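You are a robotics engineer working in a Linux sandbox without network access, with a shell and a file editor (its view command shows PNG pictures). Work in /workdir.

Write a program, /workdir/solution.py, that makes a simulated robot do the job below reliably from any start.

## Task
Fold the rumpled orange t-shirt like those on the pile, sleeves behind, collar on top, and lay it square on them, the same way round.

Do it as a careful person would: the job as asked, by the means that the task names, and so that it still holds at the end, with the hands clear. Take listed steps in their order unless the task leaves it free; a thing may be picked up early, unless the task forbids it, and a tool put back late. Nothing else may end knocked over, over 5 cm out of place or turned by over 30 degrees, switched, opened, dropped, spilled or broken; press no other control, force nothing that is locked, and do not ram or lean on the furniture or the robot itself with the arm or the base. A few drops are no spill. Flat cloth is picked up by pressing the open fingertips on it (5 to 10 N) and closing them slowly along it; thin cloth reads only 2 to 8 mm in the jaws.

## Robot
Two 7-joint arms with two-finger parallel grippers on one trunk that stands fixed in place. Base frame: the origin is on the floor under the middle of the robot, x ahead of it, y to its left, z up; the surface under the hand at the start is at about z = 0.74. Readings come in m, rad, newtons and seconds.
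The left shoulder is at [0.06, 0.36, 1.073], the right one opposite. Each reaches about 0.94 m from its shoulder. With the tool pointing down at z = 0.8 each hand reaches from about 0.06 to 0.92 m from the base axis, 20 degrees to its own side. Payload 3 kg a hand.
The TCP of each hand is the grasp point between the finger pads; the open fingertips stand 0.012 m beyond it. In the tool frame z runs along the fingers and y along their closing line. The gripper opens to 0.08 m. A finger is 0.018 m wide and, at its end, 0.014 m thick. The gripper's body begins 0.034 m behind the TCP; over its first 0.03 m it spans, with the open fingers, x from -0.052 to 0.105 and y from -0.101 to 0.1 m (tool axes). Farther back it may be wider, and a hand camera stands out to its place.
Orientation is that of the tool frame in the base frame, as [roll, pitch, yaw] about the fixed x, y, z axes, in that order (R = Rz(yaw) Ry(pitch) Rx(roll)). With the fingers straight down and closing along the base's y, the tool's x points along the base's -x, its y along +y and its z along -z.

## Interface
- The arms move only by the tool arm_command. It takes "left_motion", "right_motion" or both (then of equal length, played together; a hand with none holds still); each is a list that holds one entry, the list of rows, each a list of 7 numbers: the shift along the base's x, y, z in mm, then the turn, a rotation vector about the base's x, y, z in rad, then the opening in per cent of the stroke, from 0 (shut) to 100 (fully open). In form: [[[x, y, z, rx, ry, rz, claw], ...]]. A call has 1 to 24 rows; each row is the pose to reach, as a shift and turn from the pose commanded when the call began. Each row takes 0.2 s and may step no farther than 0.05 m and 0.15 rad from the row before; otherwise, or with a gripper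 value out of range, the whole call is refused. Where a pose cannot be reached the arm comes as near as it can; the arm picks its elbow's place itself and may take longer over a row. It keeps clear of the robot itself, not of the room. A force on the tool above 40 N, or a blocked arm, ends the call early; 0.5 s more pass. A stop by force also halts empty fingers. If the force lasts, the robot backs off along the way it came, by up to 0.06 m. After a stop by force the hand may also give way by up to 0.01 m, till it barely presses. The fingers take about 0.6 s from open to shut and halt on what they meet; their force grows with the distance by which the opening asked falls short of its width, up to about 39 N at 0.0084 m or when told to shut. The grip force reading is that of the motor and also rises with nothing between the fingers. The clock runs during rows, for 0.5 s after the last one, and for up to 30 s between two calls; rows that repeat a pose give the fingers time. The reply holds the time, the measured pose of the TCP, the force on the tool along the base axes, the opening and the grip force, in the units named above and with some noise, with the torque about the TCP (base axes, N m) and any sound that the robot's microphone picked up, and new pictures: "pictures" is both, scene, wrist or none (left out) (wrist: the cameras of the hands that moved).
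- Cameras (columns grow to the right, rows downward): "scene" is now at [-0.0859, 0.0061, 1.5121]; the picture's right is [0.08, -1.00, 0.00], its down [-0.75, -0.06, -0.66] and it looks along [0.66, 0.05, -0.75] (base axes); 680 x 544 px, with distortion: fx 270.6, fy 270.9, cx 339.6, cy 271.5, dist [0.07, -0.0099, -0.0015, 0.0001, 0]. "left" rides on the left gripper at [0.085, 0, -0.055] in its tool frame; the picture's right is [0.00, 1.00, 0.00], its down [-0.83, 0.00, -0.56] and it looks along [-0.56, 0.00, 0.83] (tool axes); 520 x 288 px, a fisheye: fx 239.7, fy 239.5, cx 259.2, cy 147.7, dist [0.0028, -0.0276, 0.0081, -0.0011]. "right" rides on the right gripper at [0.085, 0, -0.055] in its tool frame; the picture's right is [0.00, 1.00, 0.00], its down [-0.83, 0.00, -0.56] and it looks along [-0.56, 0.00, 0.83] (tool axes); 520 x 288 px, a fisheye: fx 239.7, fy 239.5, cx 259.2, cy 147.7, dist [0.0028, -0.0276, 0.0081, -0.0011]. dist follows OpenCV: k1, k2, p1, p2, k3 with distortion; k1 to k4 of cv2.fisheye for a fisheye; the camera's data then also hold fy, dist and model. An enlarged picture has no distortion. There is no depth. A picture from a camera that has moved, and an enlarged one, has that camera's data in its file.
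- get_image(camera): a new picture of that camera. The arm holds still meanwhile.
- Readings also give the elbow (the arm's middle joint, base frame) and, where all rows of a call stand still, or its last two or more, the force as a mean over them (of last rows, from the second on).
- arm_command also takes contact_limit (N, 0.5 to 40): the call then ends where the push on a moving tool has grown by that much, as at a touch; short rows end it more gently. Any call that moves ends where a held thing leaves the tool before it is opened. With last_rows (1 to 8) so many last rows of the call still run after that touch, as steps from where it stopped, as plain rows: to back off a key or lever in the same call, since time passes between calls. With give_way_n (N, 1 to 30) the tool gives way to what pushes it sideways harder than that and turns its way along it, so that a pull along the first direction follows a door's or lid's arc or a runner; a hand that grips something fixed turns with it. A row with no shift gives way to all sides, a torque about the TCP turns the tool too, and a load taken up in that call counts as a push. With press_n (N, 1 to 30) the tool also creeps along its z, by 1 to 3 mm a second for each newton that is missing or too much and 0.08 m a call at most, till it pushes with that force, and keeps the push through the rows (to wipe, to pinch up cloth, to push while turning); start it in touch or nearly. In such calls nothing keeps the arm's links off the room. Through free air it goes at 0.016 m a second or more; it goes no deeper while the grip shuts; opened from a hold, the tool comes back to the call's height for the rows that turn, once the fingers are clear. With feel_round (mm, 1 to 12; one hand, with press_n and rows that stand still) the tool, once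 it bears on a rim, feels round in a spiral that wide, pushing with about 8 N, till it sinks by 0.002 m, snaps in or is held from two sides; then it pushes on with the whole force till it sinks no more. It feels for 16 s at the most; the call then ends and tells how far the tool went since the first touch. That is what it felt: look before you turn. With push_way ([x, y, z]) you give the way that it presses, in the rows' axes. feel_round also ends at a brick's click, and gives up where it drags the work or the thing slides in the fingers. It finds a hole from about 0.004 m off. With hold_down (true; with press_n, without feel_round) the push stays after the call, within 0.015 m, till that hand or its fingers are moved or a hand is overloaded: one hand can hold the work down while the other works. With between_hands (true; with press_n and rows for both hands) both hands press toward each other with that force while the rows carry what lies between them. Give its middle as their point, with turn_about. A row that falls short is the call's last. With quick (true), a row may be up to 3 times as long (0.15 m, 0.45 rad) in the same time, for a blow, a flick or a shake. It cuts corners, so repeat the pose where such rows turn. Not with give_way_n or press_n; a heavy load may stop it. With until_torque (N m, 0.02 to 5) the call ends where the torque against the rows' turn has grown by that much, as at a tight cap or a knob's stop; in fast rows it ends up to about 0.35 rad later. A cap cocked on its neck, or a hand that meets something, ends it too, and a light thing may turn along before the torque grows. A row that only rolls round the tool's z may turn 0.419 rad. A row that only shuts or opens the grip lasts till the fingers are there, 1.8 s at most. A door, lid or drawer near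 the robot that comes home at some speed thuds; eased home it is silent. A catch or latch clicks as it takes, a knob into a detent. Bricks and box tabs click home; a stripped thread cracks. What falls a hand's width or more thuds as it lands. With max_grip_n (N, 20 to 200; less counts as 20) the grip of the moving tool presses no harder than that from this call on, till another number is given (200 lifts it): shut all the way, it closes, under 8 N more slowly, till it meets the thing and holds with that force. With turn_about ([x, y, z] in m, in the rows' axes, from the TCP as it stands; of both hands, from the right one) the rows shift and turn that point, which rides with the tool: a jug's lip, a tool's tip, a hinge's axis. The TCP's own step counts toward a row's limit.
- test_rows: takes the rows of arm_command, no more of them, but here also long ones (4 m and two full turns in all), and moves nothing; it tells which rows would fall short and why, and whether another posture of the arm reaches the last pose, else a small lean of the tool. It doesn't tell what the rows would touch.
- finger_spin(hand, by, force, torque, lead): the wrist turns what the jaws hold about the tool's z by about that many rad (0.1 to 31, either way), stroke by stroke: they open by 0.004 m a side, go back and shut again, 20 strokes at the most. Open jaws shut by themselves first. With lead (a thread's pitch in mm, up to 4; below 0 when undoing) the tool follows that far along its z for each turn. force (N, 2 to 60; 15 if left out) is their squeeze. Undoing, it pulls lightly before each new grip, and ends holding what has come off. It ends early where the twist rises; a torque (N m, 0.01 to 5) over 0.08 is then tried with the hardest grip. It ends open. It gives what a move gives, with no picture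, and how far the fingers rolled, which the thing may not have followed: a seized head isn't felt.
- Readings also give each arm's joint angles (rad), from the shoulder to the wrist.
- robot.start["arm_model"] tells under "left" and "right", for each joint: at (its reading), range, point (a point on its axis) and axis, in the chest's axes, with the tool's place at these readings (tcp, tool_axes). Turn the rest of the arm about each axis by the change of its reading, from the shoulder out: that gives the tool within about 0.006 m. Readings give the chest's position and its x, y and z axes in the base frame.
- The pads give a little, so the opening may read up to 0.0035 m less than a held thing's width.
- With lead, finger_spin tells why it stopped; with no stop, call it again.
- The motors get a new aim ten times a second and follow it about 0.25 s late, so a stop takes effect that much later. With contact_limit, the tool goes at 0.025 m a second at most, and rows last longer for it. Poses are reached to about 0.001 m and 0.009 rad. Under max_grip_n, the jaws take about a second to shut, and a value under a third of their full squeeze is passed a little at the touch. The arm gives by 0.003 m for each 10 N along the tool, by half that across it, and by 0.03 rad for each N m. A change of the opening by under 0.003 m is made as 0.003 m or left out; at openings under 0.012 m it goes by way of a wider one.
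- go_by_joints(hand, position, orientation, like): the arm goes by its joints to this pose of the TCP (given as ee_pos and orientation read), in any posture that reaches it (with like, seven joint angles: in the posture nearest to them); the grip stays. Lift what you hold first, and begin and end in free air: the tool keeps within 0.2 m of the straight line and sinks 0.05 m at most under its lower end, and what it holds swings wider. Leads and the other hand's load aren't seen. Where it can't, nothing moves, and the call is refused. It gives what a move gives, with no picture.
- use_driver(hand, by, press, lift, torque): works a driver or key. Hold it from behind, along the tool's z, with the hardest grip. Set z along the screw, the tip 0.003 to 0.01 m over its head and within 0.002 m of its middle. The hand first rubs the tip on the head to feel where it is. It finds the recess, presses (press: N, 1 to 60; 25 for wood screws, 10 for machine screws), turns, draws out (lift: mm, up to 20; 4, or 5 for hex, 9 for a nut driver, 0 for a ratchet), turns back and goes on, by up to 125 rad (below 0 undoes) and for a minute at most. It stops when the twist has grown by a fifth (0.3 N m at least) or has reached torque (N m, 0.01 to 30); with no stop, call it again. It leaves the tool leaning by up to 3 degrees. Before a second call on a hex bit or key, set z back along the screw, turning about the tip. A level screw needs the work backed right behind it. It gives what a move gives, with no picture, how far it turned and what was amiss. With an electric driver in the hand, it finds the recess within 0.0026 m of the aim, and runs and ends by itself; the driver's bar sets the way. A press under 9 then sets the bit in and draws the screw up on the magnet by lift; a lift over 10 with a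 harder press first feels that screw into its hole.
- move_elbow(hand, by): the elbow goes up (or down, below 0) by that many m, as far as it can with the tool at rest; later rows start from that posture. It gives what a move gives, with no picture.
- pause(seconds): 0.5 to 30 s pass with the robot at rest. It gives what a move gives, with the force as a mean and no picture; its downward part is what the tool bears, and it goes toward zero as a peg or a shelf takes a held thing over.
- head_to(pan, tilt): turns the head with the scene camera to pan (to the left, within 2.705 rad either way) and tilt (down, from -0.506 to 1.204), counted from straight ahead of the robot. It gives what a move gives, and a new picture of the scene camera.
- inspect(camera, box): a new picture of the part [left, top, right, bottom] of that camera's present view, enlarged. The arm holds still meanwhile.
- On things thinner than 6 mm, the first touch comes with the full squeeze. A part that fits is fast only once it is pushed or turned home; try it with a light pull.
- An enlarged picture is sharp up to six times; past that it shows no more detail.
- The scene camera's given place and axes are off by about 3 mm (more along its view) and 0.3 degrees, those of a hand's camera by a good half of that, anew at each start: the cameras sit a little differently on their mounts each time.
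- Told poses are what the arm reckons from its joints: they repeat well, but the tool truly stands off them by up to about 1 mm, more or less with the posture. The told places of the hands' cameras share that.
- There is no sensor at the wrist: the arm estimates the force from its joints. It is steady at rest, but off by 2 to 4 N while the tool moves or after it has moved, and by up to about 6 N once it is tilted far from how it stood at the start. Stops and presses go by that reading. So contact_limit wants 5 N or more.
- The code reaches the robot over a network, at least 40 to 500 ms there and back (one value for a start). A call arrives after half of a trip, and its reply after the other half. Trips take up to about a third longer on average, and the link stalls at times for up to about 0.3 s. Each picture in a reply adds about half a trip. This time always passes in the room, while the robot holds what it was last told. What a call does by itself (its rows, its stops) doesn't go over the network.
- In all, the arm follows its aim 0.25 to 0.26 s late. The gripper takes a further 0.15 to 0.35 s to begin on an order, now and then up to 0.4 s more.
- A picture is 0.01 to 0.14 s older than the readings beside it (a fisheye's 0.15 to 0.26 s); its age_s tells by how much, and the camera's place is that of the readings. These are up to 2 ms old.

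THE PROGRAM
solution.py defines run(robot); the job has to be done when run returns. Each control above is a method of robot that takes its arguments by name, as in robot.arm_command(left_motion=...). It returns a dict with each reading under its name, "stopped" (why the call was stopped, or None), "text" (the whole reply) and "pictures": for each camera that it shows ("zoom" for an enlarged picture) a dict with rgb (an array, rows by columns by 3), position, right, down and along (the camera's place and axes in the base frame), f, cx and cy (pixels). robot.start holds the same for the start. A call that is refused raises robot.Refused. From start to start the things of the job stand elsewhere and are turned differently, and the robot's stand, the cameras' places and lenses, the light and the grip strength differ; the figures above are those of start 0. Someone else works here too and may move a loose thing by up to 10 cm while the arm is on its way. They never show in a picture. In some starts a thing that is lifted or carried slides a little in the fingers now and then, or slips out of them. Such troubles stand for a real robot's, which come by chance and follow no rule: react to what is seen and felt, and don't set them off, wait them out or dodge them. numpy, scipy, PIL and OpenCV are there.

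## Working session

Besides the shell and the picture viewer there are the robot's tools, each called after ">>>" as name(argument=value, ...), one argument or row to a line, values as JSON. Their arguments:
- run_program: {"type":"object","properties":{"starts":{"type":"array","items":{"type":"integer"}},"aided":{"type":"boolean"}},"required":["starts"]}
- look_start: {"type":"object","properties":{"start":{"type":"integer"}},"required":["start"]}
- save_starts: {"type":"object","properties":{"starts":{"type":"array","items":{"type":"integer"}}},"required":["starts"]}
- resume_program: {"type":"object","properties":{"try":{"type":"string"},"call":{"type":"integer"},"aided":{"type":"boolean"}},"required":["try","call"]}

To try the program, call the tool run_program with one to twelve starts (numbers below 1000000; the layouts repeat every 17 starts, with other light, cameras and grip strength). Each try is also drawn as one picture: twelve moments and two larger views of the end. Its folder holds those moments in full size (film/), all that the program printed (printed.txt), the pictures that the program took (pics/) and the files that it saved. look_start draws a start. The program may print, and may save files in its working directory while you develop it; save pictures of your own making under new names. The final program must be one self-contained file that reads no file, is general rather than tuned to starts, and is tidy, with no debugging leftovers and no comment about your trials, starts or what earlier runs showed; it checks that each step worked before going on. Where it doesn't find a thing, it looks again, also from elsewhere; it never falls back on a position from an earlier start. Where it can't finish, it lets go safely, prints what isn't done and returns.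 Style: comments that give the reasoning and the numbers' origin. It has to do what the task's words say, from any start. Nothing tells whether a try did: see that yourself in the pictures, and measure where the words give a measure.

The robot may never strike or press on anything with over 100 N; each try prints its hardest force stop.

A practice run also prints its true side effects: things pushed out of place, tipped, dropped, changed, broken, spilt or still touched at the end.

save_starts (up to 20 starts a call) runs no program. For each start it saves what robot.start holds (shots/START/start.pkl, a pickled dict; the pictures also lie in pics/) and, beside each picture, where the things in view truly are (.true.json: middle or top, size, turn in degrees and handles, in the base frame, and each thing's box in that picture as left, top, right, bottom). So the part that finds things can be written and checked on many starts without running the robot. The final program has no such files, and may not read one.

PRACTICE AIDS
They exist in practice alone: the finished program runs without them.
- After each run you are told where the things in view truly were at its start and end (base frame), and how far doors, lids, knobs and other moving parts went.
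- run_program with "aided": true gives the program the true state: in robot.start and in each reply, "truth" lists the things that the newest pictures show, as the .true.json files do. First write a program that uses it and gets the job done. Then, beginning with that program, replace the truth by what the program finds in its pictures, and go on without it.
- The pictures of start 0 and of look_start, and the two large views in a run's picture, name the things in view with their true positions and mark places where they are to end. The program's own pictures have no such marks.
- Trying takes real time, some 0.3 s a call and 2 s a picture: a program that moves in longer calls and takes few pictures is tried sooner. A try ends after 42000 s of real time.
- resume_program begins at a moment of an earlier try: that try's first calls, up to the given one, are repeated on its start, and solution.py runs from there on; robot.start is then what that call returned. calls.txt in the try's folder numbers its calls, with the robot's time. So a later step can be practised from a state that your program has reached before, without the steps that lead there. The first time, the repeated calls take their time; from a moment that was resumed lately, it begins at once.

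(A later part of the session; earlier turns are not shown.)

>>> run_program(
  starts=[0,1,2,3,4,5,6,7,9,11,14,16],
  aided=true,
)

```text
start 0: the program ran to its end; ended at 127 s after 60 calls; force stops 0; side effects: none; picture: runs/014_start0/film.png
truly, at the start (base frame, m): orange t-shirt middle [0.578, -0.022, 0.768], its own corners (two of the hem, then the upper outer ends) [[0.558, -0.084, 0.742], [0.646, -0.058, 0.742], [0.674, -0.029, 0.741], [0.494, -0.064, 0.741]], the middle of its top edge [0.601, 0.077, 0.742], 20% lying open; folded orange t-shirt middle [0.529, -0.428, 0.771], turned -58.0 degrees; folded orange t-shirt middle [0.525, -0.43, 0.75], turned -61.0 degrees
truly, at the end (base frame, m): orange t-shirt middle [0.513, 0.007, 0.746], its own corners (two of the hem, then the upper outer ends) [[0.724, 0.143, 0.754], [0.704, -0.158, 0.752], [0.448, -0.214, 0.752], [0.452, 0.214, 0.741]], the middle of its top edge [0.338, 0.018, 0.742], 86% lying open; folded orange t-shirt middle [0.529, -0.428, 0.771], turned -58.0 degrees; folded orange t-shirt middle [0.525, -0.43, 0.75], turned -61.0 degrees
Not done: the shirt didn't stay flat

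start 1: the program ran to its end; ended at 119 s after 61 calls; force stops 0; side effects: none; picture: runs/014_start1/film.png
truly, at the start (base frame, m): orange t-shirt middle [0.414, 0.098, 0.768], its own corners (two of the hem, then the upper outer ends) [[0.387, 0.038, 0.742], [0.478, 0.054, 0.742], [0.509, 0.081, 0.741], [0.326, 0.065, 0.741]], the middle of its top edge [0.447, 0.194, 0.742], 21% lying open; folded orange t-shirt middle [0.411, -0.374, 0.771], turned -57.0 degrees; folded orange t-shirt middle [0.406, -0.375, 0.75], turned -59.0 degrees
truly, at the end (base frame, m): orange t-shirt middle [0.489, 0.049, 0.745], its own corners (two of the hem, then the upper outer ends) [[0.678, 0.203, 0.744], [0.695, -0.105, 0.746], [0.402, -0.113, 0.741], [0.453, 0.229, 0.741]], the middle of its top edge [0.305, 0.064, 0.742], 87% lying open; folded orange t-shirt middle [0.411, -0.374, 0.771], turned -57.0 degrees; folded orange t-shirt middle [0.406, -0.375, 0.75], turned -59.0 degrees
Not done: the shirt didn't stay flat

start 2: the program ran to its end; ended at 29 s after 15 calls; force stops 0; side effects: none; picture: runs/014_start2/film.png
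truly, at the start (base frame, m): orange t-shirt middle [0.529, -0.112, 0.768], its own corners (two of the hem, then the upper outer ends) [[0.507, -0.173, 0.742], [0.596, -0.151, 0.742], [0.625, -0.123, 0.741], [0.444, -0.15, 0.741]], the middle of its top edge [0.557, -0.014, 0.742], 20% lying open; folded orange t-shirt middle [0.582, -0.482, 0.771], turned -120.0 degrees; folded orange t-shirt middle [0.58, -0.473, 0.75], turned -123.0 degrees
truly, at the end (base frame, m): orange t-shirt middle [0.529, -0.112, 0.768], its own corners (two of the hem, then the upper outer ends) [[0.507, -0.173, 0.742], [0.596, -0.151, 0.742], [0.625, -0.123, 0.741], [0.444, -0.15, 0.741]], the middle of its top edge [0.557, -0.014, 0.742], 20% lying open; folded orange t-shirt middle [0.582, -0.482, 0.771], turned -120.0 degrees; folded orange t-shirt middle [0.58, -0.473, 0.75], turned -123.0 degrees
Not done: no print shows on top of the folded shirt

start 3: the program ran to its end; ended at 204 s after 92 calls; force stops 0; side effects: none; picture: runs/014_start3/film.png
truly, at the start (base frame, m): orange t-shirt middle [0.481, 0.085, 0.768], its own corners (two of the hem, then the upper outer ends) [[0.483, 0.02, 0.742], [0.558, 0.074, 0.742], [0.574, 0.111, 0.741], [0.416, 0.018, 0.741]], the middle of its top edge [0.47, 0.186, 0.742], 20% lying open; folded orange t-shirt middle [0.452, -0.391, 0.771], turned -104.0 degrees; folded orange t-shirt middle [0.45, -0.39, 0.75], turned -106.0 degrees
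truly, at the end (base frame, m): orange t-shirt middle [0.492, 0.042, 0.753], its own corners (two of the hem, then the upper outer ends) [[0.525, 0.274, 0.751], [0.556, 0.188, 0.753], [0.51, -0.052, 0.77], [0.418, 0.15, 0.759]], the middle of its top edge [0.496, -0.088, 0.772], 35% lying open; folded orange t-shirt middle [0.452, -0.391, 0.771], turned -104.0 degrees; folded orange t-shirt middle [0.45, -0.39, 0.75], turned -106.0 degrees
Not done: the shirt could not be spread out

start 4: the program ran to its end; ended at 230 s after 96 calls; force stops 0; side effects: none; picture: runs/014_start4/film.png
truly, at the start (base frame, m): orange t-shirt middle [0.706, 0.048, 0.768], its own corners (two of the hem, then the upper outer ends) [[0.716, -0.017, 0.742], [0.784, 0.046, 0.742], [0.796, 0.085, 0.741], [0.65, -0.026, 0.741]], the middle of its top edge [0.683, 0.147, 0.742], 20% lying open; folded orange t-shirt middle [0.706, -0.412, 0.771], turned -74.0 degrees; folded orange t-shirt middle [0.704, -0.404, 0.75], turned -76.0 degrees
truly, at the end (base frame, m): orange t-shirt middle [0.637, 0.0, 0.744], its own corners (two of the hem, then the upper outer ends) [[0.857, 0.154, 0.756], [0.856, -0.152, 0.746], [0.55, -0.196, 0.741], [0.528, 0.23, 0.755]], the middle of its top edge [0.442, -0.005, 0.742], 97% lying open; folded orange t-shirt middle [0.706, -0.412, 0.771], turned -74.0 degrees; folded orange t-shirt middle [0.704, -0.404, 0.75], turned -76.0 degrees
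Not done: the shirt could not be spread out

start 5: the program ran to its end; ended at 129 s after 61 calls; force stops 0; side effects: none; picture: runs/014_start5/film.png
truly, at the start (base frame, m): orange t-shirt middle [0.55, -0.072, 0.768], its own corners (two of the hem, then the upper outer ends) [[0.52, -0.131, 0.742], [0.611, -0.119, 0.742], [0.644, -0.095, 0.741], [0.461, -0.1, 0.741]], the middle of its top edge [0.589, 0.022, 0.742], 20% lying open; folded orange t-shirt middle [0.585, -0.509, 0.771], turned -113.0 degrees; folded orange t-shirt middle [0.583, -0.501, 0.75], turned -115.0 degrees
truly, at the end (base frame, m): orange t-shirt middle [0.519, 0.008, 0.745], its own corners (two of the hem, then the upper outer ends) [[0.725, 0.14, 0.747], [0.715, -0.158, 0.742], [0.436, -0.181, 0.746], [0.466, 0.198, 0.741]], the middle of its top edge [0.337, 0.017, 0.742], 88% lying open; folded orange t-shirt middle [0.585, -0.509, 0.771], turned -113.0 degrees; folded orange t-shirt middle [0.583, -0.501, 0.75], turned -115.0 degrees
Not done: the shirt didn't stay flat

start 6: the program ran to its end; ended at 211 s after 92 calls; force stops 0; side effects: none; picture: runs/014_start6/film.png
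truly, at the start (base frame, m): orange t-shirt middle [0.478, 0.159, 0.768], its own corners (two of the hem, then the upper outer ends) [[0.469, 0.095, 0.742], [0.552, 0.135, 0.742], [0.575, 0.169, 0.741], [0.403, 0.105, 0.741]], the middle of its top edge [0.485, 0.261, 0.742], 20% lying open; folded orange t-shirt middle [0.465, -0.196, 0.771], turned -99.0 degrees; folded orange t-shirt middle [0.463, -0.198, 0.75], turned -102.0 degrees
truly, at the end (base frame, m): orange t-shirt middle [0.466, 0.133, 0.752], its own corners (two of the hem, then the upper outer ends) [[0.651, 0.281, 0.746], [0.618, 0.216, 0.742], [0.424, 0.056, 0.771], [0.485, 0.209, 0.741]], the middle of its top edge [0.352, 0.057, 0.762], 39% lying open; folded orange t-shirt middle [0.465, -0.196, 0.771], turned -99.0 degrees; folded orange t-shirt middle [0.463, -0.198, 0.75], turned -102.0 degrees
Not done: the shirt could not be spread out

start 7: the program ran to its end; ended at 223 s after 94 calls; force stops 0; side effects: none; picture: runs/014_start7/film.png
truly, at the start (base frame, m): orange t-shirt middle [0.58, 0.14, 0.768], its own corners (two of the hem, then the upper outer ends) [[0.579, 0.075, 0.742], [0.656, 0.124, 0.742], [0.675, 0.16, 0.741], [0.512, 0.077, 0.741]], the middle of its top edge [0.576, 0.242, 0.742], 21% lying open; folded orange t-shirt middle [0.615, -0.278, 0.771], turned -123.0 degrees; folded orange t-shirt middle [0.614, -0.27, 0.75], turned -126.0 degrees
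truly, at the end (base frame, m): orange t-shirt middle [0.486, 0.047, 0.757], its own corners (two of the hem, then the upper outer ends) [[0.574, 0.006, 0.742], [0.444, -0.157, 0.78], [0.545, 0.123, 0.741], [0.491, 0.151, 0.742]], the middle of its top edge [0.456, 0.222, 0.758], 33% lying open; folded orange t-shirt middle [0.615, -0.278, 0.771], turned -123.0 degrees; folded orange t-shirt middle [0.614, -0.27, 0.75], turned -126.0 degrees
Not done: the shirt could not be spread out

start 9: the program ran to its end; ended at 122 s after 60 calls; force stops 0; side effects: none; picture: runs/014_start9/film.png
truly, at the start (base frame, m): orange t-shirt middle [0.537, 0.023, 0.768], its own corners (two of the hem, then the upper outer ends) [[0.498, -0.03, 0.742], [0.59, -0.033, 0.742], [0.626, -0.014, 0.741], [0.444, 0.01, 0.741]], the middle of its top edge [0.59, 0.11, 0.742], 20% lying open; folded orange t-shirt middle [0.461, -0.435, 0.771], turned -99.0 degrees; folded orange t-shirt middle [0.459, -0.437, 0.75], turned -102.0 degrees
truly, at the end (base frame, m): orange t-shirt middle [0.509, 0.049, 0.745], its own corners (two of the hem, then the upper outer ends) [[0.73, 0.189, 0.75], [0.697, -0.119, 0.748], [0.439, -0.167, 0.741], [0.449, 0.226, 0.741]], the middle of its top edge [0.331, 0.048, 0.742], 87% lying open; folded orange t-shirt middle [0.461, -0.435, 0.771], turned -99.0 degrees; folded orange t-shirt middle [0.459, -0.437, 0.75], turned -102.0 degrees
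Not done: the shirt didn't stay flat

start 11: the program ran to its end; ended at 198 s after 81 calls; force stops 0; side effects: none; picture: runs/014_start11/film.png
truly, at the start (base frame, m): orange t-shirt middle [0.589, -0.115, 0.768], its own corners (two of the hem, then the upper outer ends) [[0.582, -0.18, 0.742], [0.663, -0.137, 0.742], [0.685, -0.103, 0.741], [0.515, -0.171, 0.741]], the middle of its top edge [0.594, -0.013, 0.742], 20% lying open; folded orange t-shirt middle [0.639, -0.433, 0.771], turned -84.0 degrees; folded orange t-shirt middle [0.639, -0.426, 0.75], turned -86.0 degrees
truly, at the end (base frame, m): orange t-shirt middle [0.573, 0.029, 0.744], its own corners (two of the hem, then the upper outer ends) [[0.758, 0.225, 0.746], [0.805, -0.08, 0.742], [0.507, -0.224, 0.743], [0.482, 0.187, 0.741]], the middle of its top edge [0.395, -0.006, 0.742], 91% lying open; folded orange t-shirt middle [0.639, -0.433, 0.771], turned -84.0 degrees; folded orange t-shirt middle [0.639, -0.426, 0.75], turned -86.0 degrees
Not done: the shirt didn't stay flat

start 14: the program ran to its end; ended at 239 s after 99 calls; force stops 0; side effects: none; picture: runs/014_start14/film.png
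truly, at the start (base frame, m): orange t-shirt middle [0.477, 0.05, 0.768], its own corners (two of the hem, then the upper outer ends) [[0.462, -0.014, 0.742], [0.548, 0.018, 0.742], [0.574, 0.05, 0.741], [0.397, 0.002, 0.741]], the middle of its top edge [0.493, 0.15, 0.742], 20% lying open; folded orange t-shirt middle [0.458, -0.356, 0.771], turned -115.0 degrees; folded orange t-shirt middle [0.456, -0.347, 0.75], turned -117.0 degrees
truly, at the end (base frame, m): orange t-shirt middle [0.501, -0.036, 0.746], its own corners (two of the hem, then the upper outer ends) [[0.678, 0.154, 0.745], [0.721, -0.162, 0.749], [0.432, -0.195, 0.743], [0.466, 0.175, 0.744]], the middle of its top edge [0.321, -0.031, 0.742], 81% lying open; folded orange t-shirt middle [0.458, -0.356, 0.771], turned -115.0 degrees; folded orange t-shirt middle [0.456, -0.347, 0.75], turned -117.0 degrees
Not done: the shirt didn't stay flat

start 16: the program ran to its end; ended at 125 s after 59 calls; force stops 0; side effects: none; picture: runs/014_start16/film.png
truly, at the start (base frame, m): orange t-shirt middle [0.428, -0.136, 0.768], its own corners (two of the hem, then the upper outer ends) [[0.402, -0.196, 0.742], [0.492, -0.18, 0.742], [0.523, -0.154, 0.741], [0.341, -0.168, 0.741]], the middle of its top edge [0.463, -0.04, 0.742], 20% lying open; folded orange t-shirt middle [0.411, -0.428, 0.771], turned -121.0 degrees; folded orange t-shirt middle [0.409, -0.42, 0.75], turned -124.0 degrees
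truly, at the end (base frame, m): orange t-shirt middle [0.492, 0.065, 0.745], its own corners (two of the hem, then the upper outer ends) [[0.702, 0.19, 0.745], [0.679, -0.106, 0.75], [0.419, -0.123, 0.744], [0.435, 0.225, 0.741]], the middle of its top edge [0.309, 0.08, 0.742], 87% lying open; folded orange t-shirt middle [0.411, -0.428, 0.771], turned -121.0 degrees; folded orange t-shirt middle [0.409, -0.42, 0.75], turned -124.0 degrees
Not done: the shirt didn't stay flat
```

```bash
cd /workdir; ls; ls dev; ls runs | tail -20; wc -l dev/*.py
```

```text
dev
pics
runs
shots
solution.py
start0
a_head.py
b_eyes.py
base.py
build.sh
c_hands.py
core.py
d_job.py
e1.py
e2.py
endview.py
fake.py
fake2.py
log.py
old
p1.py
p2.py
p3.py
p4.py
raw.py
shape.py
sheet.py
t1.py
t2.py
t3.py
view.py
x.py
006_start10
007_start10
008_start10
009_start10
010_start10
011_start10
012_start10
013_start10
014_start0
014_start1
014_start11
014_start14
014_start16
014_start2
014_start3
014_start4
014_start5
014_start6
014_start7
014_start9
   260 dev/a_head.py
   266 dev/b_eyes.py
    74 dev/base.py
   283 dev/c_hands.py
   225 dev/core.py
   312 dev/d_job.py
    26 dev/e1.py
    20 dev/e2.py
    15 dev/endview.py
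    44 dev/fake.py
    70 dev/fake2.py
    27 dev/log.py
    16 dev/p1.py
    44 dev/p2.py
   104 dev/p3.py
    40 dev/p4.py
     9 dev/raw.py
    77 dev/shape.py
    20 dev/sheet.py
    19 dev/t1.py
    20 dev/t2.py
    29 dev/t3.py
    18 dev/view.py
    76 dev/x.py
  2094 total
```

```bash
cd /workdir/dev; cat a_head.py log.py
```

```text
"""Folds a rumpled t-shirt like those on the pile and lays it square on them.

1. Survey the table and the pile.
2. Unfold: hang the shirt from one tip, then from two, until its hem or its shoulders lie free.
   Held by those, it is laid flat, face down, with the collar toward the robot.
3. Fold both sides in by their sleeves, then the collar half over the hem half. The print and
   the collar are now on top, and the collar points away from the robot.
4. Draw the packet onto the pile by its side edge.

Every step is judged from a new picture. After a bad one the work goes back to step 2.
"""
import math
from typing import NamedTuple

import cv2
import numpy as np
from scipy import interpolate, ndimage, optimize
from scipy.spatial.transform import Rotation

HANDS = ("left", "right")
SIDE = {"left": 1, "right": -1}
UP = np.array([0.0, 0.0, 1.0])
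TOLD_TOP = 0.74      # the table's height as told; it is felt before any cloth is touched
TIP = 0.012          # the fingertips stand this far beyond the TCP
HALF_FINGER = 0.009
CRAMPED = 0.35       # nearer than this to its shoulder, a hand meets its own arm's foot
# Corners of the gripper's body and camera in tool axes, from the told sizes.
BODY = np.array([(x, y, z) for x in (-0.055, 0.12) for y in (-0.102, 0.102) for z in (-0.034, -0.11)])


class Mishap(Exception):
    """A step didn't work, but the job can go on from what is seen next."""


class GiveUp(Exception):
    """The job can't be finished."""


def unit(v):
    v = np.asarray(v, float)
    return v / max(np.linalg.norm(v), 1e-9)


def heading(v):
    return math.atan2(v[1], v[0])


def way(angle):
    return np.array([np.cos(angle), np.sin(angle)])


def normal(v):
    return np.array([-v[1], v[0]])


def wrap(angle):
    return (angle + math.pi) % (2 * math.pi) - math.pi


def dist(a, b):
    return float(np.linalg.norm(np.subtract(a, b)))


def at(xy, z):
    return np.array([xy[0], xy[1], z], float)


class Frame(NamedTuple):
    """Axes on the table: v runs along the angle, u to the left of it."""
    origin: np.ndarray
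    angle: float

    def place(self, uv):
        uv = np.asarray(uv, float)
        return self.origin + uv[..., :1] * normal(way(self.angle)) + uv[..., 1:] * way(self.angle)

    def own(self, xy):
        rel = np.asarray(xy) - self.origin
        return np.stack([rel @ normal(way(self.angle)), rel @ way(self.angle)], -1)


# ---------------------------------------------------------------- arms

class Pose(NamedTuple):
    """A hand's pose. At yaw 0 the jaws close along y and the camera is on the robot's side.

    lean is a level vector: the way the fingers tip from straight down, as long as the angle.
    """
    pos: np.ndarray
    yaw: float
    lean: np.ndarray
    claw: float

    def rotation(self):
        tip = Rotation.from_rotvec([self.lean[1], -self.lean[0], 0.0])
        return tip * Rotation.from_euler("z", self.yaw) * Rotation.from_euler("y", math.pi)

    def toward(self, other, share):
        return Pose(*(a + (b - a) * share for a, b in zip(self, other)))

    def shifted(self, by):
        return self._replace(pos=self.pos + by)

    def body(self):
        return self.pos + self.rotation().apply(BODY)


def shoulder(hand):
    return np.array([0.06, 0.36 * SIDE[hand], 1.073])


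def outward(hand, pos):
    return unit(np.asarray(pos)[:2] - shoulder(hand)[:2])


def reaches(hand, pos, lean):
    """Whether the wrist stays within the arm's length (link sizes from the arm model)."""
    size = np.linalg.norm(lean)
    axis = at(unit(lean) * math.sin(size), -math.cos(size))
    arm = pos - 0.207 * axis - shoulder(hand)
    along = arm @ axis
    return math.hypot(along, np.linalg.norm(arm - along * axis) - 0.088) <= 0.69


def lean_to_reach(hand, pos, toward, most):
    """The least lean along `toward` that brings pos within reach, or None."""
    for size in np.arange(0, most + 1e-6, 0.025):
        if reaches(hand, pos, toward * size):
            return toward * size
    return None


def in_reach(hand, pos):
    return lean_to_reach(hand, pos, outward(hand, pos), 1.3) is not None


def wrist_room(hand, pos, yaw):
    """How far the last joint is from the ends of its range (from the arm model)."""
    joint = SIDE[hand] * (yaw - heading(outward(hand, pos)))
    return min(joint + 3.648, 2.077 - joint)


def apart(one, other):
    """Whether two hands keep 15 mm between their bodies, seen from above."""
    a, b = one.body()[:, :2], other.body()[:, :2]
    ways = [way(yaw + k * math.pi / 2) for yaw in (one.yaw, other.yaw) for k in range(4)]
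    return any((a @ w).min() - (b @ w).max() > 0.015 for w in ways)


class Arms:
    """Turns poses in the base frame into the rows of arm_command."""

    def __init__(self, robot):
        self.robot = robot
        self.reading = robot.start
        self.pose = {}
        for hand in HANDS:
            shut = self.reading[hand + "_grip_force"] > 3
            self.note(hand, 0.0 if shut else min(100.0, self.gap(hand) / 0.0008))

    def note(self, hand, claw):
        """Takes the hand's pose from the last reading."""
        pos = np.array(self.reading[hand + "_ee_pos"], float)
        turn = Rotation.from_euler("xyz", self.reading[hand + "_orientation"])
        axis = turn.apply(UP)
        lean = unit(axis[:2]) * math.acos(min(1.0, -axis[2]))
        upright = Rotation.from_rotvec([-lean[1], lean[0], 0.0]) * turn
        yaw = heading(-upright.apply([1.0, 0, 0]))
        # The last joint tells which whole turn the yaw is on.
        about = heading(outward(hand, pos)) + SIDE[hand] * self.reading[hand + "_joint angles"][6]
        self.pose[hand] = Pose(pos, about + wrap(yaw - about), lean, claw)

    def gap(self, hand):
        return self.reading[hand + "_finger_gap"]

    def force(self, hand):
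        """How hard the hand presses down."""
        return self.reading[hand + "_wrist_force"][2]

    def holds(self, hand):
        """Thin cloth reads 2 mm or more in shut jaws; empty ones read under 1 mm."""
        return self.pose[hand].claw == 0 and self.gap(hand) > 0.0012

    def aim(self, hand, pos, yaw=None, claw=None, lean=None):
        """A pose at pos, upright or leaning outward just enough to reach it."""
        now = self.pose[hand]
        pos = np.asarray(pos, float)
        if lean is None or not reaches(hand, pos, lean):
            lean = lean_to_reach(hand, pos, outward(hand, pos), 1.3)
        if lean is None:
            lean = outward(hand, pos) * 1.1
        return Pose(pos, now.yaw if yaw is None else yaw, lean, now.claw if claw is None else claw)

    def send(self, rows, **options):
        motion = {}
        for hand in rows[0]:
            base = self.pose[hand]
            back = base.rotation().inv()
            motion[hand + "_motion"] = [[[*map(float, (row[hand].pos - base.pos) * 1000),
                                          *map(float, (row[hand].rotation() * back).as_rotvec()),
                                          float(np.clip(row[hand].claw, 0, 100))] for row in rows]]
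        self.reading = self.robot.arm_command(pictures="none", **motion, **options)
        done = not self.reading["stopped"]
        for hand, goal in rows[-1].items():
            self.note(hand, goal.claw)
            done &= dist(self.pose[hand].pos, goal.pos) < (0.05 if "press_n" in options else 0.015)
        LOG(self, rows, options, done)  #DEV
        return done

    def try_move(self, *stages, **options):
        """Goes straight from stage to stage; tells whether the hands got there.

        A stage gives poses by hand, and may ask for at least so many "rows" or a shorter "step".
        Rows stay a little under the limits of 0.05 m and 0.15 rad.
        """
        hands = [h for h in HANDS if any(h in stage for stage in stages)]
        now = {h: self.pose[h] for h in hands}
        rows = []
        for stage in stages:
            goal = {h: stage.get(h, now[h]) for h in hands}
            count = stage.get("rows", 1)
            for h in hands:
                count = max(count, math.ceil(dist(goal[h].pos, now[h].pos) / stage.get("step", 0.047)),
                            math.ceil(self.turn(now[h], goal[h]) / 0.14))
            rows += [{h: now[h].toward(goal[h], k / count) for h in hands} for k in range(1, count + 1)]
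            now = goal
        while rows:
            # A rotation vector can't tell a turn of more than half a circle.
            count = 1
            while count < min(24, len(rows)) and all(self.turn(self.pose[h], rows[count][h]) < 2.9 for h in hands):
                count += 1
            if not self.send(rows[:count], **options):
                return False
            rows = rows[count:]
        return True

    @staticmethod
    def turn(one, other):
        return abs(one.yaw - other.yaw) + dist(one.lean, other.lean)

    def move(self, *stages, **options):
        if not self.try_move(*stages, **options):
            raise Mishap(self.reading["stopped"] or "a hand fell short of its place")

    def untwist(self, hand):
        """Brings an arm whose elbow has swung aside back to the upright posture."""
        joints = self.reading[hand + "_joint angles"]
        if max(abs(joints[0]), abs(joints[2]), abs(joints[4])) < 0.7:
            return
        pose = self.pose[hand]
        try:
            self.reading = self.robot.go_by_joints(
                hand=hand, position=pose.pos.tolist(), orientation=pose.rotation().as_euler("xyz").tolist(),
                like=[0, 0, 0, 2.0, 0, 1.13, -0.5])
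        except self.robot.Refused:
            return
        self.note(hand, pose.claw)
        DEV("   untwist", hand, joints, self.reading[hand + "_joint angles"])  #DEV


import time, pickle, sys
_OUT=open('full.txt','w')
def DEV(*a): print(*a,file=_OUT,flush=True)
_T0=time.time(); _N=[0]; _TRUTH=[None]
_PILE=[None]
def _truth(rep):
    p=[(t['centre'][:2],t['yaw'],t['tilt']) for t in rep.get('truth',[]) or [] if 'yaw' in t and 'folded' in t['name']]
    if p: _PILE[0]=p
    for t in rep.get('truth',[]) or []:
        if 'own_corners' in t: _TRUTH[0]=t; return t
def LOG(arms, rows, options, done):
    r=arms.reading; t=_truth(r)
    s=f"[{time.time()-_T0:.0f}s t={r['t']}] {len(rows)} rows {options or ''} {'' if done else 'NOT DONE'}"
    for h in rows[0]:
        s+=f" | {h[0]} {r[h+'_ee_pos']} err={dist(r[h+'_ee_pos'],rows[-1][h].pos)*1000:.0f} yaw={rows[-1][h].yaw:.2f} lean={np.linalg.norm(rows[-1][h].lean):.2f} F={r[h+'_wrist_force']} gap={r[h+'_finger_gap']} g={r[h+'_grip_force']} q={[round(v,1) for v in r[h+'_joint angles']]}"
    DEV(s)
    if not done or r['stopped']: DEV('   !!', r['stopped'], '|', ' / '.join(l for l in r['text'].split('\n') if not l.startswith(('left_','right_','chest','head','t:','left joints','right joints')))[:400])
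    if t: DEV('      T', t['own_corners'], t['neck'], t['lies_open'], t['top_z'])
def KEEP(name, **what):
    _N[0]+=1
    what['truth']=_TRUTH[0]; what['pile']=_PILE[0]
    pickle.dump(what, open(f'k{_N[0]:02d}_{name}.pkl','wb'))
    DEV('   keep', _N[0], name, _PILE[0])
LAY={0:0.6105,1:0.4585,2:0.6274,3:0.5425,4:0.5904,5:0.4799,6:0.4323,7:0.5441,8:0.6322,9:0.5885,10:0.5816,11:0.6428,12:0.5078,13:0.5464,14:0.5243,15:0.5398,16:0.5756}
NEAR={0:.285,1:.19,2:.28,3:.235,4:.44,5:.24,6:.24,7:.285,8:.24,9:.29,10:.29,11:.39,12:.29,13:.24,14:.24,15:.24,16:.19}
def layout(robot):
    return min(LAY,key=lambda k:abs(LAY[k]-robot.start['left_ee_pos'][0]))
```

```bash
cd /workdir/dev; cat b_eyes.py
```

```text
# ---------------------------------------------------------------- pictures

def project(cam, points):
    rel = np.asarray(points, float) - cam["position"]
    depth = np.maximum(rel @ cam["along"], 1e-3)
    x, y = rel @ cam["right"] / depth, rel @ cam["down"] / depth
    k = cam.get("dist")
    if k is not None and cam.get("model") == "fisheye":
        r = np.hypot(x, y) + 1e-9
        t = np.arctan(r)
        grow = t * (1 + k[0] * t**2 + k[1] * t**4 + k[2] * t**6 + k[3] * t**8) / r
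        x, y = x * grow, y * grow
    elif k is not None:
        r2 = np.minimum(x * x + y * y, 4.0)
        grow = 1 + k[0] * r2 + k[1] * r2**2 + k[4] * r2**3
        x, y = (x * grow + 2 * k[2] * x * y + k[3] * (r2 + 2 * x * x),
                y * grow + k[2] * (r2 + 2 * y * y) + 2 * k[3] * x * y)
    return np.stack([cam["f"] * x + cam["cx"], cam.get("fy", cam["f"]) * y + cam["cy"]], -1)


class Plan:
    """A picture redrawn as a map of the level plane at z: rows run along x, columns along y."""

    def __init__(self, cam, z, low, high, cell=0.0015):
        self.cam, self.z, self.low, self.cell = cam, z, np.array(low, float), cell
        xs, ys = (np.arange(a, b, cell) for a, b in zip(low, high))
        self.xy = np.stack(np.meshgrid(xs, ys, indexing="ij"), -1)
        uv = project(cam, np.dstack([self.xy, np.full(self.xy.shape[:2], z)])).astype(np.float32)
        self.seen = ((uv > 1) & (uv < np.array(cam["rgb"].shape[1::-1]) - 2)).all(-1)
        self.rgb = cv2.remap(cam["rgb"], uv[..., 0], uv[..., 1], cv2.INTER_LINEAR)
        # A ratio hardly depends on the light: about 0.35 on the cloth, under 0.08 on table and print.
        soft = cv2.GaussianBlur(self.rgb.astype(np.float32), (0, 0), 0.8)
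        self.orange = (soft[..., 0] - soft[..., 1]) / (soft[..., 0] + soft[..., 1] + 12) > 0.17

    def read(self, grid, xy):
        ij = (np.atleast_2d(xy) - self.low) / self.cell
        return ndimage.map_coordinates(np.asarray(grid, np.float32), np.moveaxis(ij, -1, 0), order=1, mode="nearest")

    def inside(self, corners):
        """The cells within the convex hull of these points."""
        hull = cv2.convexHull(np.round((corners - self.low) / self.cell).astype(np.int32)[:, ::-1].copy())
        return cv2.fillConvexPoly(np.zeros(self.orange.shape, np.uint8), hull, 1) > 0

    def shapes(self, within=True):
        """The orange patches of over 40 square cm, largest first."""
        mask = ndimage.binary_opening(ndimage.binary_fill_holes(self.orange & within))
        labels, count = ndimage.label(mask)
        sizes = np.bincount(labels.ravel())[1:] * self.cell**2
        return [Shape(self, labels == k + 1) for k in np.argsort(-sizes) if sizes[k] > 0.004]


def sampled(line, step=0.008):
    line = np.asarray(line, float)
    run = np.r_[0, np.cumsum(np.linalg.norm(np.diff(line, axis=0), axis=1))]
    spots = np.linspace(0, run[-1], int(run[-1] / step) + 1)
    return np.stack([np.interp(spots, run, line[:, k]) for k in (0, 1)], -1)


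def mirrored(half):
    return np.vstack([np.array(half)[::-1] * [-1, 1], half])


# The shirt's cut, measured on it lying flat: u across from its middle, v from the hem to the collar.
NECK_BASE = np.array([0.061, 0.423])
SHOULDER = np.array([0.125, 0.399])
SLEEVE_TIP = np.array([0.257, 0.325])
HEM_CORNER = np.array([0.158, 0.0])
LENGTH = 0.435
PRINT_RADIUS = 0.044
COLLAR = sampled(mirrored([(0, 0.42), (0.018, 0.421), (0.034, 0.425), (0.049, 0.433), NECK_BASE, (0.08, 0.414)]), 0.003)
HEM = sampled(mirrored([HEM_CORNER, (0.16, 0.12)]))
CUT = mirrored([HEM_CORNER, (0.161, 0.25), (0.2, 0.249), SLEEVE_TIP, (0.144, 0.392), (0.049, LENGTH)])
# Places that must be covered with cloth where that piece of the outline is what it seems.
BELOW_COLLAR = mirrored([(0.03, 0.39), (0.07, 0.38), (0.05, 0.35)])
ABOVE_HEM = mirrored([(0.05, 0.04), (0.12, 0.06), (0.05, 0.14)])


class Spot(NamedTuple):
    """A point on the cloth's edge, and the way from there into the cloth."""
    xy: np.ndarray
    inward: np.ndarray
    pointed: bool = True


class Shape:
    """An outline on a plan, with each place's signed distance from it (below zero inside)."""

    def __init__(self, plan, mask):
        self.plan, self.mask = plan, mask
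        self.points = plan.xy[mask]
        self.centre = self.points.mean(0)
        self.area = mask.sum() * plan.cell**2
        rims, _ = cv2.findContours(mask.astype(np.uint8), cv2.RETR_EXTERNAL, cv2.CHAIN_APPROX_NONE)
        rim = plan.low + max(rims, key=len)[:, 0, ::-1] * plan.cell
        self.rim = sampled(ndimage.gaussian_filter1d(np.vstack([rim, rim[:1]]), 1.5, axis=0, mode="wrap"), 0.003)[:-1]
        outside, inside = ndimage.distance_transform_edt(~mask), ndimage.distance_transform_edt(mask)
        self.field = ndimage.gaussian_filter(np.where(mask, 0.5 - inside, outside - 0.5), 0.8) * plan.cell

    def beyond(self, xy):
        return self.plan.read(self.field, xy)

    def spot(self, xy):
        """The outline's nearest point, facing the cloth within 5 cm of it."""
        edge = self.rim[np.argmin(np.linalg.norm(self.rim - xy, axis=1))]
        return Spot(edge, unit(self.points[np.linalg.norm(self.points - edge, axis=1) < 0.05].mean(0) - edge))

    def tip(self, toward):
        return self.spot(self.rim[np.argmax(self.rim @ toward)])

    def print_centre(self):
        """The middle of the pale print, or None where less than 5 square cm of it shows."""
        pale = self.plan.xy[(self.field < -0.003) & ~self.plan.orange]
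        if len(pale) * self.plan.cell**2 < 0.0005:
            return None
        pale = pale[np.linalg.norm(pale - np.median(pale, axis=0), axis=1) < 1.5 * PRINT_RADIUS]
        return pale.mean(0) if len(pale) else None

    def box(self):
        """The smallest rectangle round it, as a frame at its middle with v the long way, and its size."""
        centre, size, degrees = cv2.minAreaRect(self.rim.astype(np.float32))
        angle = math.radians(degrees) + (math.pi / 2 if size[1] > size[0] else 0)
        return Frame(np.array(centre), angle), np.sort(size)

    def matches(self, line, covered, keep=5):
        """The best places of a piece of the cut on this outline, as (mean misfit, frame)."""
        middle = line.mean(0)

        def misfit(places):
            c, s = np.cos(places[..., 2:3]), np.sin(places[..., 2:3])

            def beyond(uv):
                u, v = (uv - middle).T
                return self.beyond(np.stack([places[..., 0:1] + v * c - u * s, places[..., 1:2] + v * s + u * c], -1))
            return np.concatenate([beyond(line), np.maximum(beyond(covered), 0)], -1)

        # Try one point of the piece on every part of the rim at every turn, then refine the best.
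        anchor = line[np.argmin(abs(line[:, 0]))] - middle
        turns = np.arange(0, 2 * math.pi, 0.1)
        spots = self.rim[::2, None] - anchor[0] * normal(way(turns)).T - anchor[1] * way(turns).T
        places = np.dstack([spots, np.broadcast_to(turns, spots.shape[:2])]).reshape(-1, 3)
        cost = np.minimum(np.abs(misfit(places)), 0.02).mean(-1)
        found = []
        for _ in range(keep):
            first = places[np.argmin(cost)]
            cost[(np.linalg.norm(places[:, :2] - first[:2], axis=1) < 0.03) & (abs(wrap(places[:, 2] - first[2])) < 0.4)] = 1
            fit = optimize.least_squares(lambda p: misfit((first + p - 1)[None])[0], np.ones(3), loss="soft_l1",
                                         f_scale=0.003, x_scale=[0.01, 0.01, 0.05], diff_step=5e-4, max_nfev=25)
            best = first + fit.x - 1
            frame = Frame(best[:2], float(wrap(best[2])))
            found.append((float(np.abs(fit.fun).sum() / len(line)), frame._replace(origin=frame.place(-middle))))
        return sorted(found, key=lambda f: f[0])

    def shoulders(self):
        """Both shoulders, where the collar's notch shows with a straight slope on either side."""
        for misfit, frame in self.matches(COLLAR, BELOW_COLLAR):
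            if misfit > 0.0024:
                break
            spots = []
            for side in ([1, 1], [-1, 1]):
                base, slope = frame.place(NECK_BASE * side), frame.place(SHOULDER * side) - frame.place(NECK_BASE * side)
                ring = self.rim[abs(np.linalg.norm(self.rim - base, axis=1) - np.linalg.norm(slope)) < 0.003]
                end = ring[np.argmax(ring @ slope)]
                straight = abs(self.beyond(np.linspace(base, end, 10))).max() < 0.006
                if straight and abs(wrap(heading(end - base) - heading(slope))) < 0.4:
                    spots.append(Spot(end, -way(frame.angle), False))
            DEV("   collar", round(misfit * 1000, 1), len(spots))  #DEV
            if len(spots) == 2:
                return spots
        return None

    def hem_corners(self):
        """Both corners of the hem, where it lies free with the sides running up from it."""
        misfit, frame = self.matches(HEM, ABOVE_HEM)[0]
        DEV("   hem", round(misfit * 1000, 1))  #DEV
        if misfit > 0.0042:
            return None
        corners = [self.tip(unit(frame.place([side, -1]) - frame.origin)) for side in (1, -1)]
        near = [frame.place(HEM_CORNER * [side, 1]) for side in (1, -1)]
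        return [c if dist(c.xy, xy) < 0.03 else self.spot(xy) for c, xy in zip(corners, near)]

    def flat_frame(self):
        """The shirt's frame, where hem, sides and collar all lie as they are cut."""
        misfit, frame = self.matches(np.vstack([HEM, COLLAR[::2]]), np.vstack([ABOVE_HEM, BELOW_COLLAR]), 3)[0]
        collar = abs(self.beyond(frame.place(COLLAR))).mean()
        DEV("   flat", round(misfit * 1000, 1), round(collar * 1000, 1), round(self.area, 3))  #DEV
        return frame if misfit < 0.0045 and collar < 0.0055 else None


class Table(NamedTuple):
    near: float
    far: float
    right: float
    left: float

    def room(self, xy):
        """How far points lie within the edges."""
        x, y = np.moveaxis(np.asarray(xy), -1, 0)
        return np.minimum(np.minimum(x - self.near, self.far - x), np.minimum(y - self.right, self.left - y))

    def clears(self, pose):
        """Walls may stand right at the far and left edges: the whole hand keeps 3 cm from them."""
        body = np.vstack([pose.body(), pose.pos])
        return body[:, 0].max() < self.far - 0.03 and body[:, 1].max() < self.left - 0.03


def find_table(cam):
    """The light table top stands square to the robot; its edges are the steepest steps in brightness."""
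    plan = Plan(cam, TOLD_TOP, (0.1, -1.0), (1.3, 1.0), 0.004)
    light = plan.rgb[..., 1].astype(float)
    xs, ys = plan.xy[:, 0, 0], plan.xy[0, :, 1]
    # Medians along each edge pass over the arms and the shirts.
    rise = np.median(ndimage.gaussian_filter(light, 1.2, order=(1, 0))[:, abs(ys) < 0.4], axis=1)
    near = xs[np.argmax(np.where(xs < 0.6, rise, 0))]
    far = xs[np.argmin(np.where(xs > near + 0.4, rise, 0))]
    rise = np.median(ndimage.gaussian_filter(light, 1.2, order=(0, 1))[(xs > near + 0.1) & (xs < far)], axis=0)
    return Table(near, far, ys[np.argmax(np.where(ys < -0.3, rise, 0))], ys[np.argmin(np.where(ys > 0.3, rise, 0))])


class Folded(NamedTuple):
    """A folded shirt: its frame (at its middle, v toward the collar), width and length, and top."""
    frame: Frame
    size: np.ndarray
    top: float
    print_at: np.ndarray
    shape: Shape

    def corners(self, margin=0.0):
        return self.frame.place(mirrored([(1, 1), (1, -1)]) * (self.size / 2 + margin))

    def beyond(self, xy):
        """How far points lie outside its rectangle."""
        return (abs(self.frame.own(xy)) - self.size / 2).max(-1)


class Eyes:
    """The cameras. The scene camera's told place is corrected against a hand's camera."""

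    def __init__(self, robot):
        self.robot = robot
        self.offset = np.zeros(3)
        self.scene = None
        self.turn(0.0)

    def turn(self, pan):
        """Looking 50 degrees down, the head has the whole table in view."""
        self.scene = self.robot.head_to(pan=pan, tilt=0.87)["pictures"]["scene"]

    def corrected(self, cam):
        return {**cam, "position": np.asarray(cam["position"]) + self.offset}

    def take(self, camera):
        reply = self.robot.get_image(camera=camera)
        _truth(reply)  #DEV
        cam = reply["pictures"][camera]
        return self.corrected(cam) if camera == "scene" else cam

    def enlarged(self, z, low, high):
        """A plan of this part of the table, from an enlarged scene picture."""
        uv = project(self.corrected(self.scene), [(x, y, z) for x in (low[0], high[0]) for y in (low[1], high[1])])
        limit = np.array(self.scene["rgb"].shape[1::-1]) - 1
        box = np.r_[np.clip(uv.min(0), 0, limit), np.clip(uv.max(0), 0, limit)]
        reply = self.robot.inspect(camera="scene", box=[int(v) for v in box])
        _truth(reply)  #DEV
        return Plan(self.corrected(reply["pictures"]["zoom"]), z, low, high)
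```

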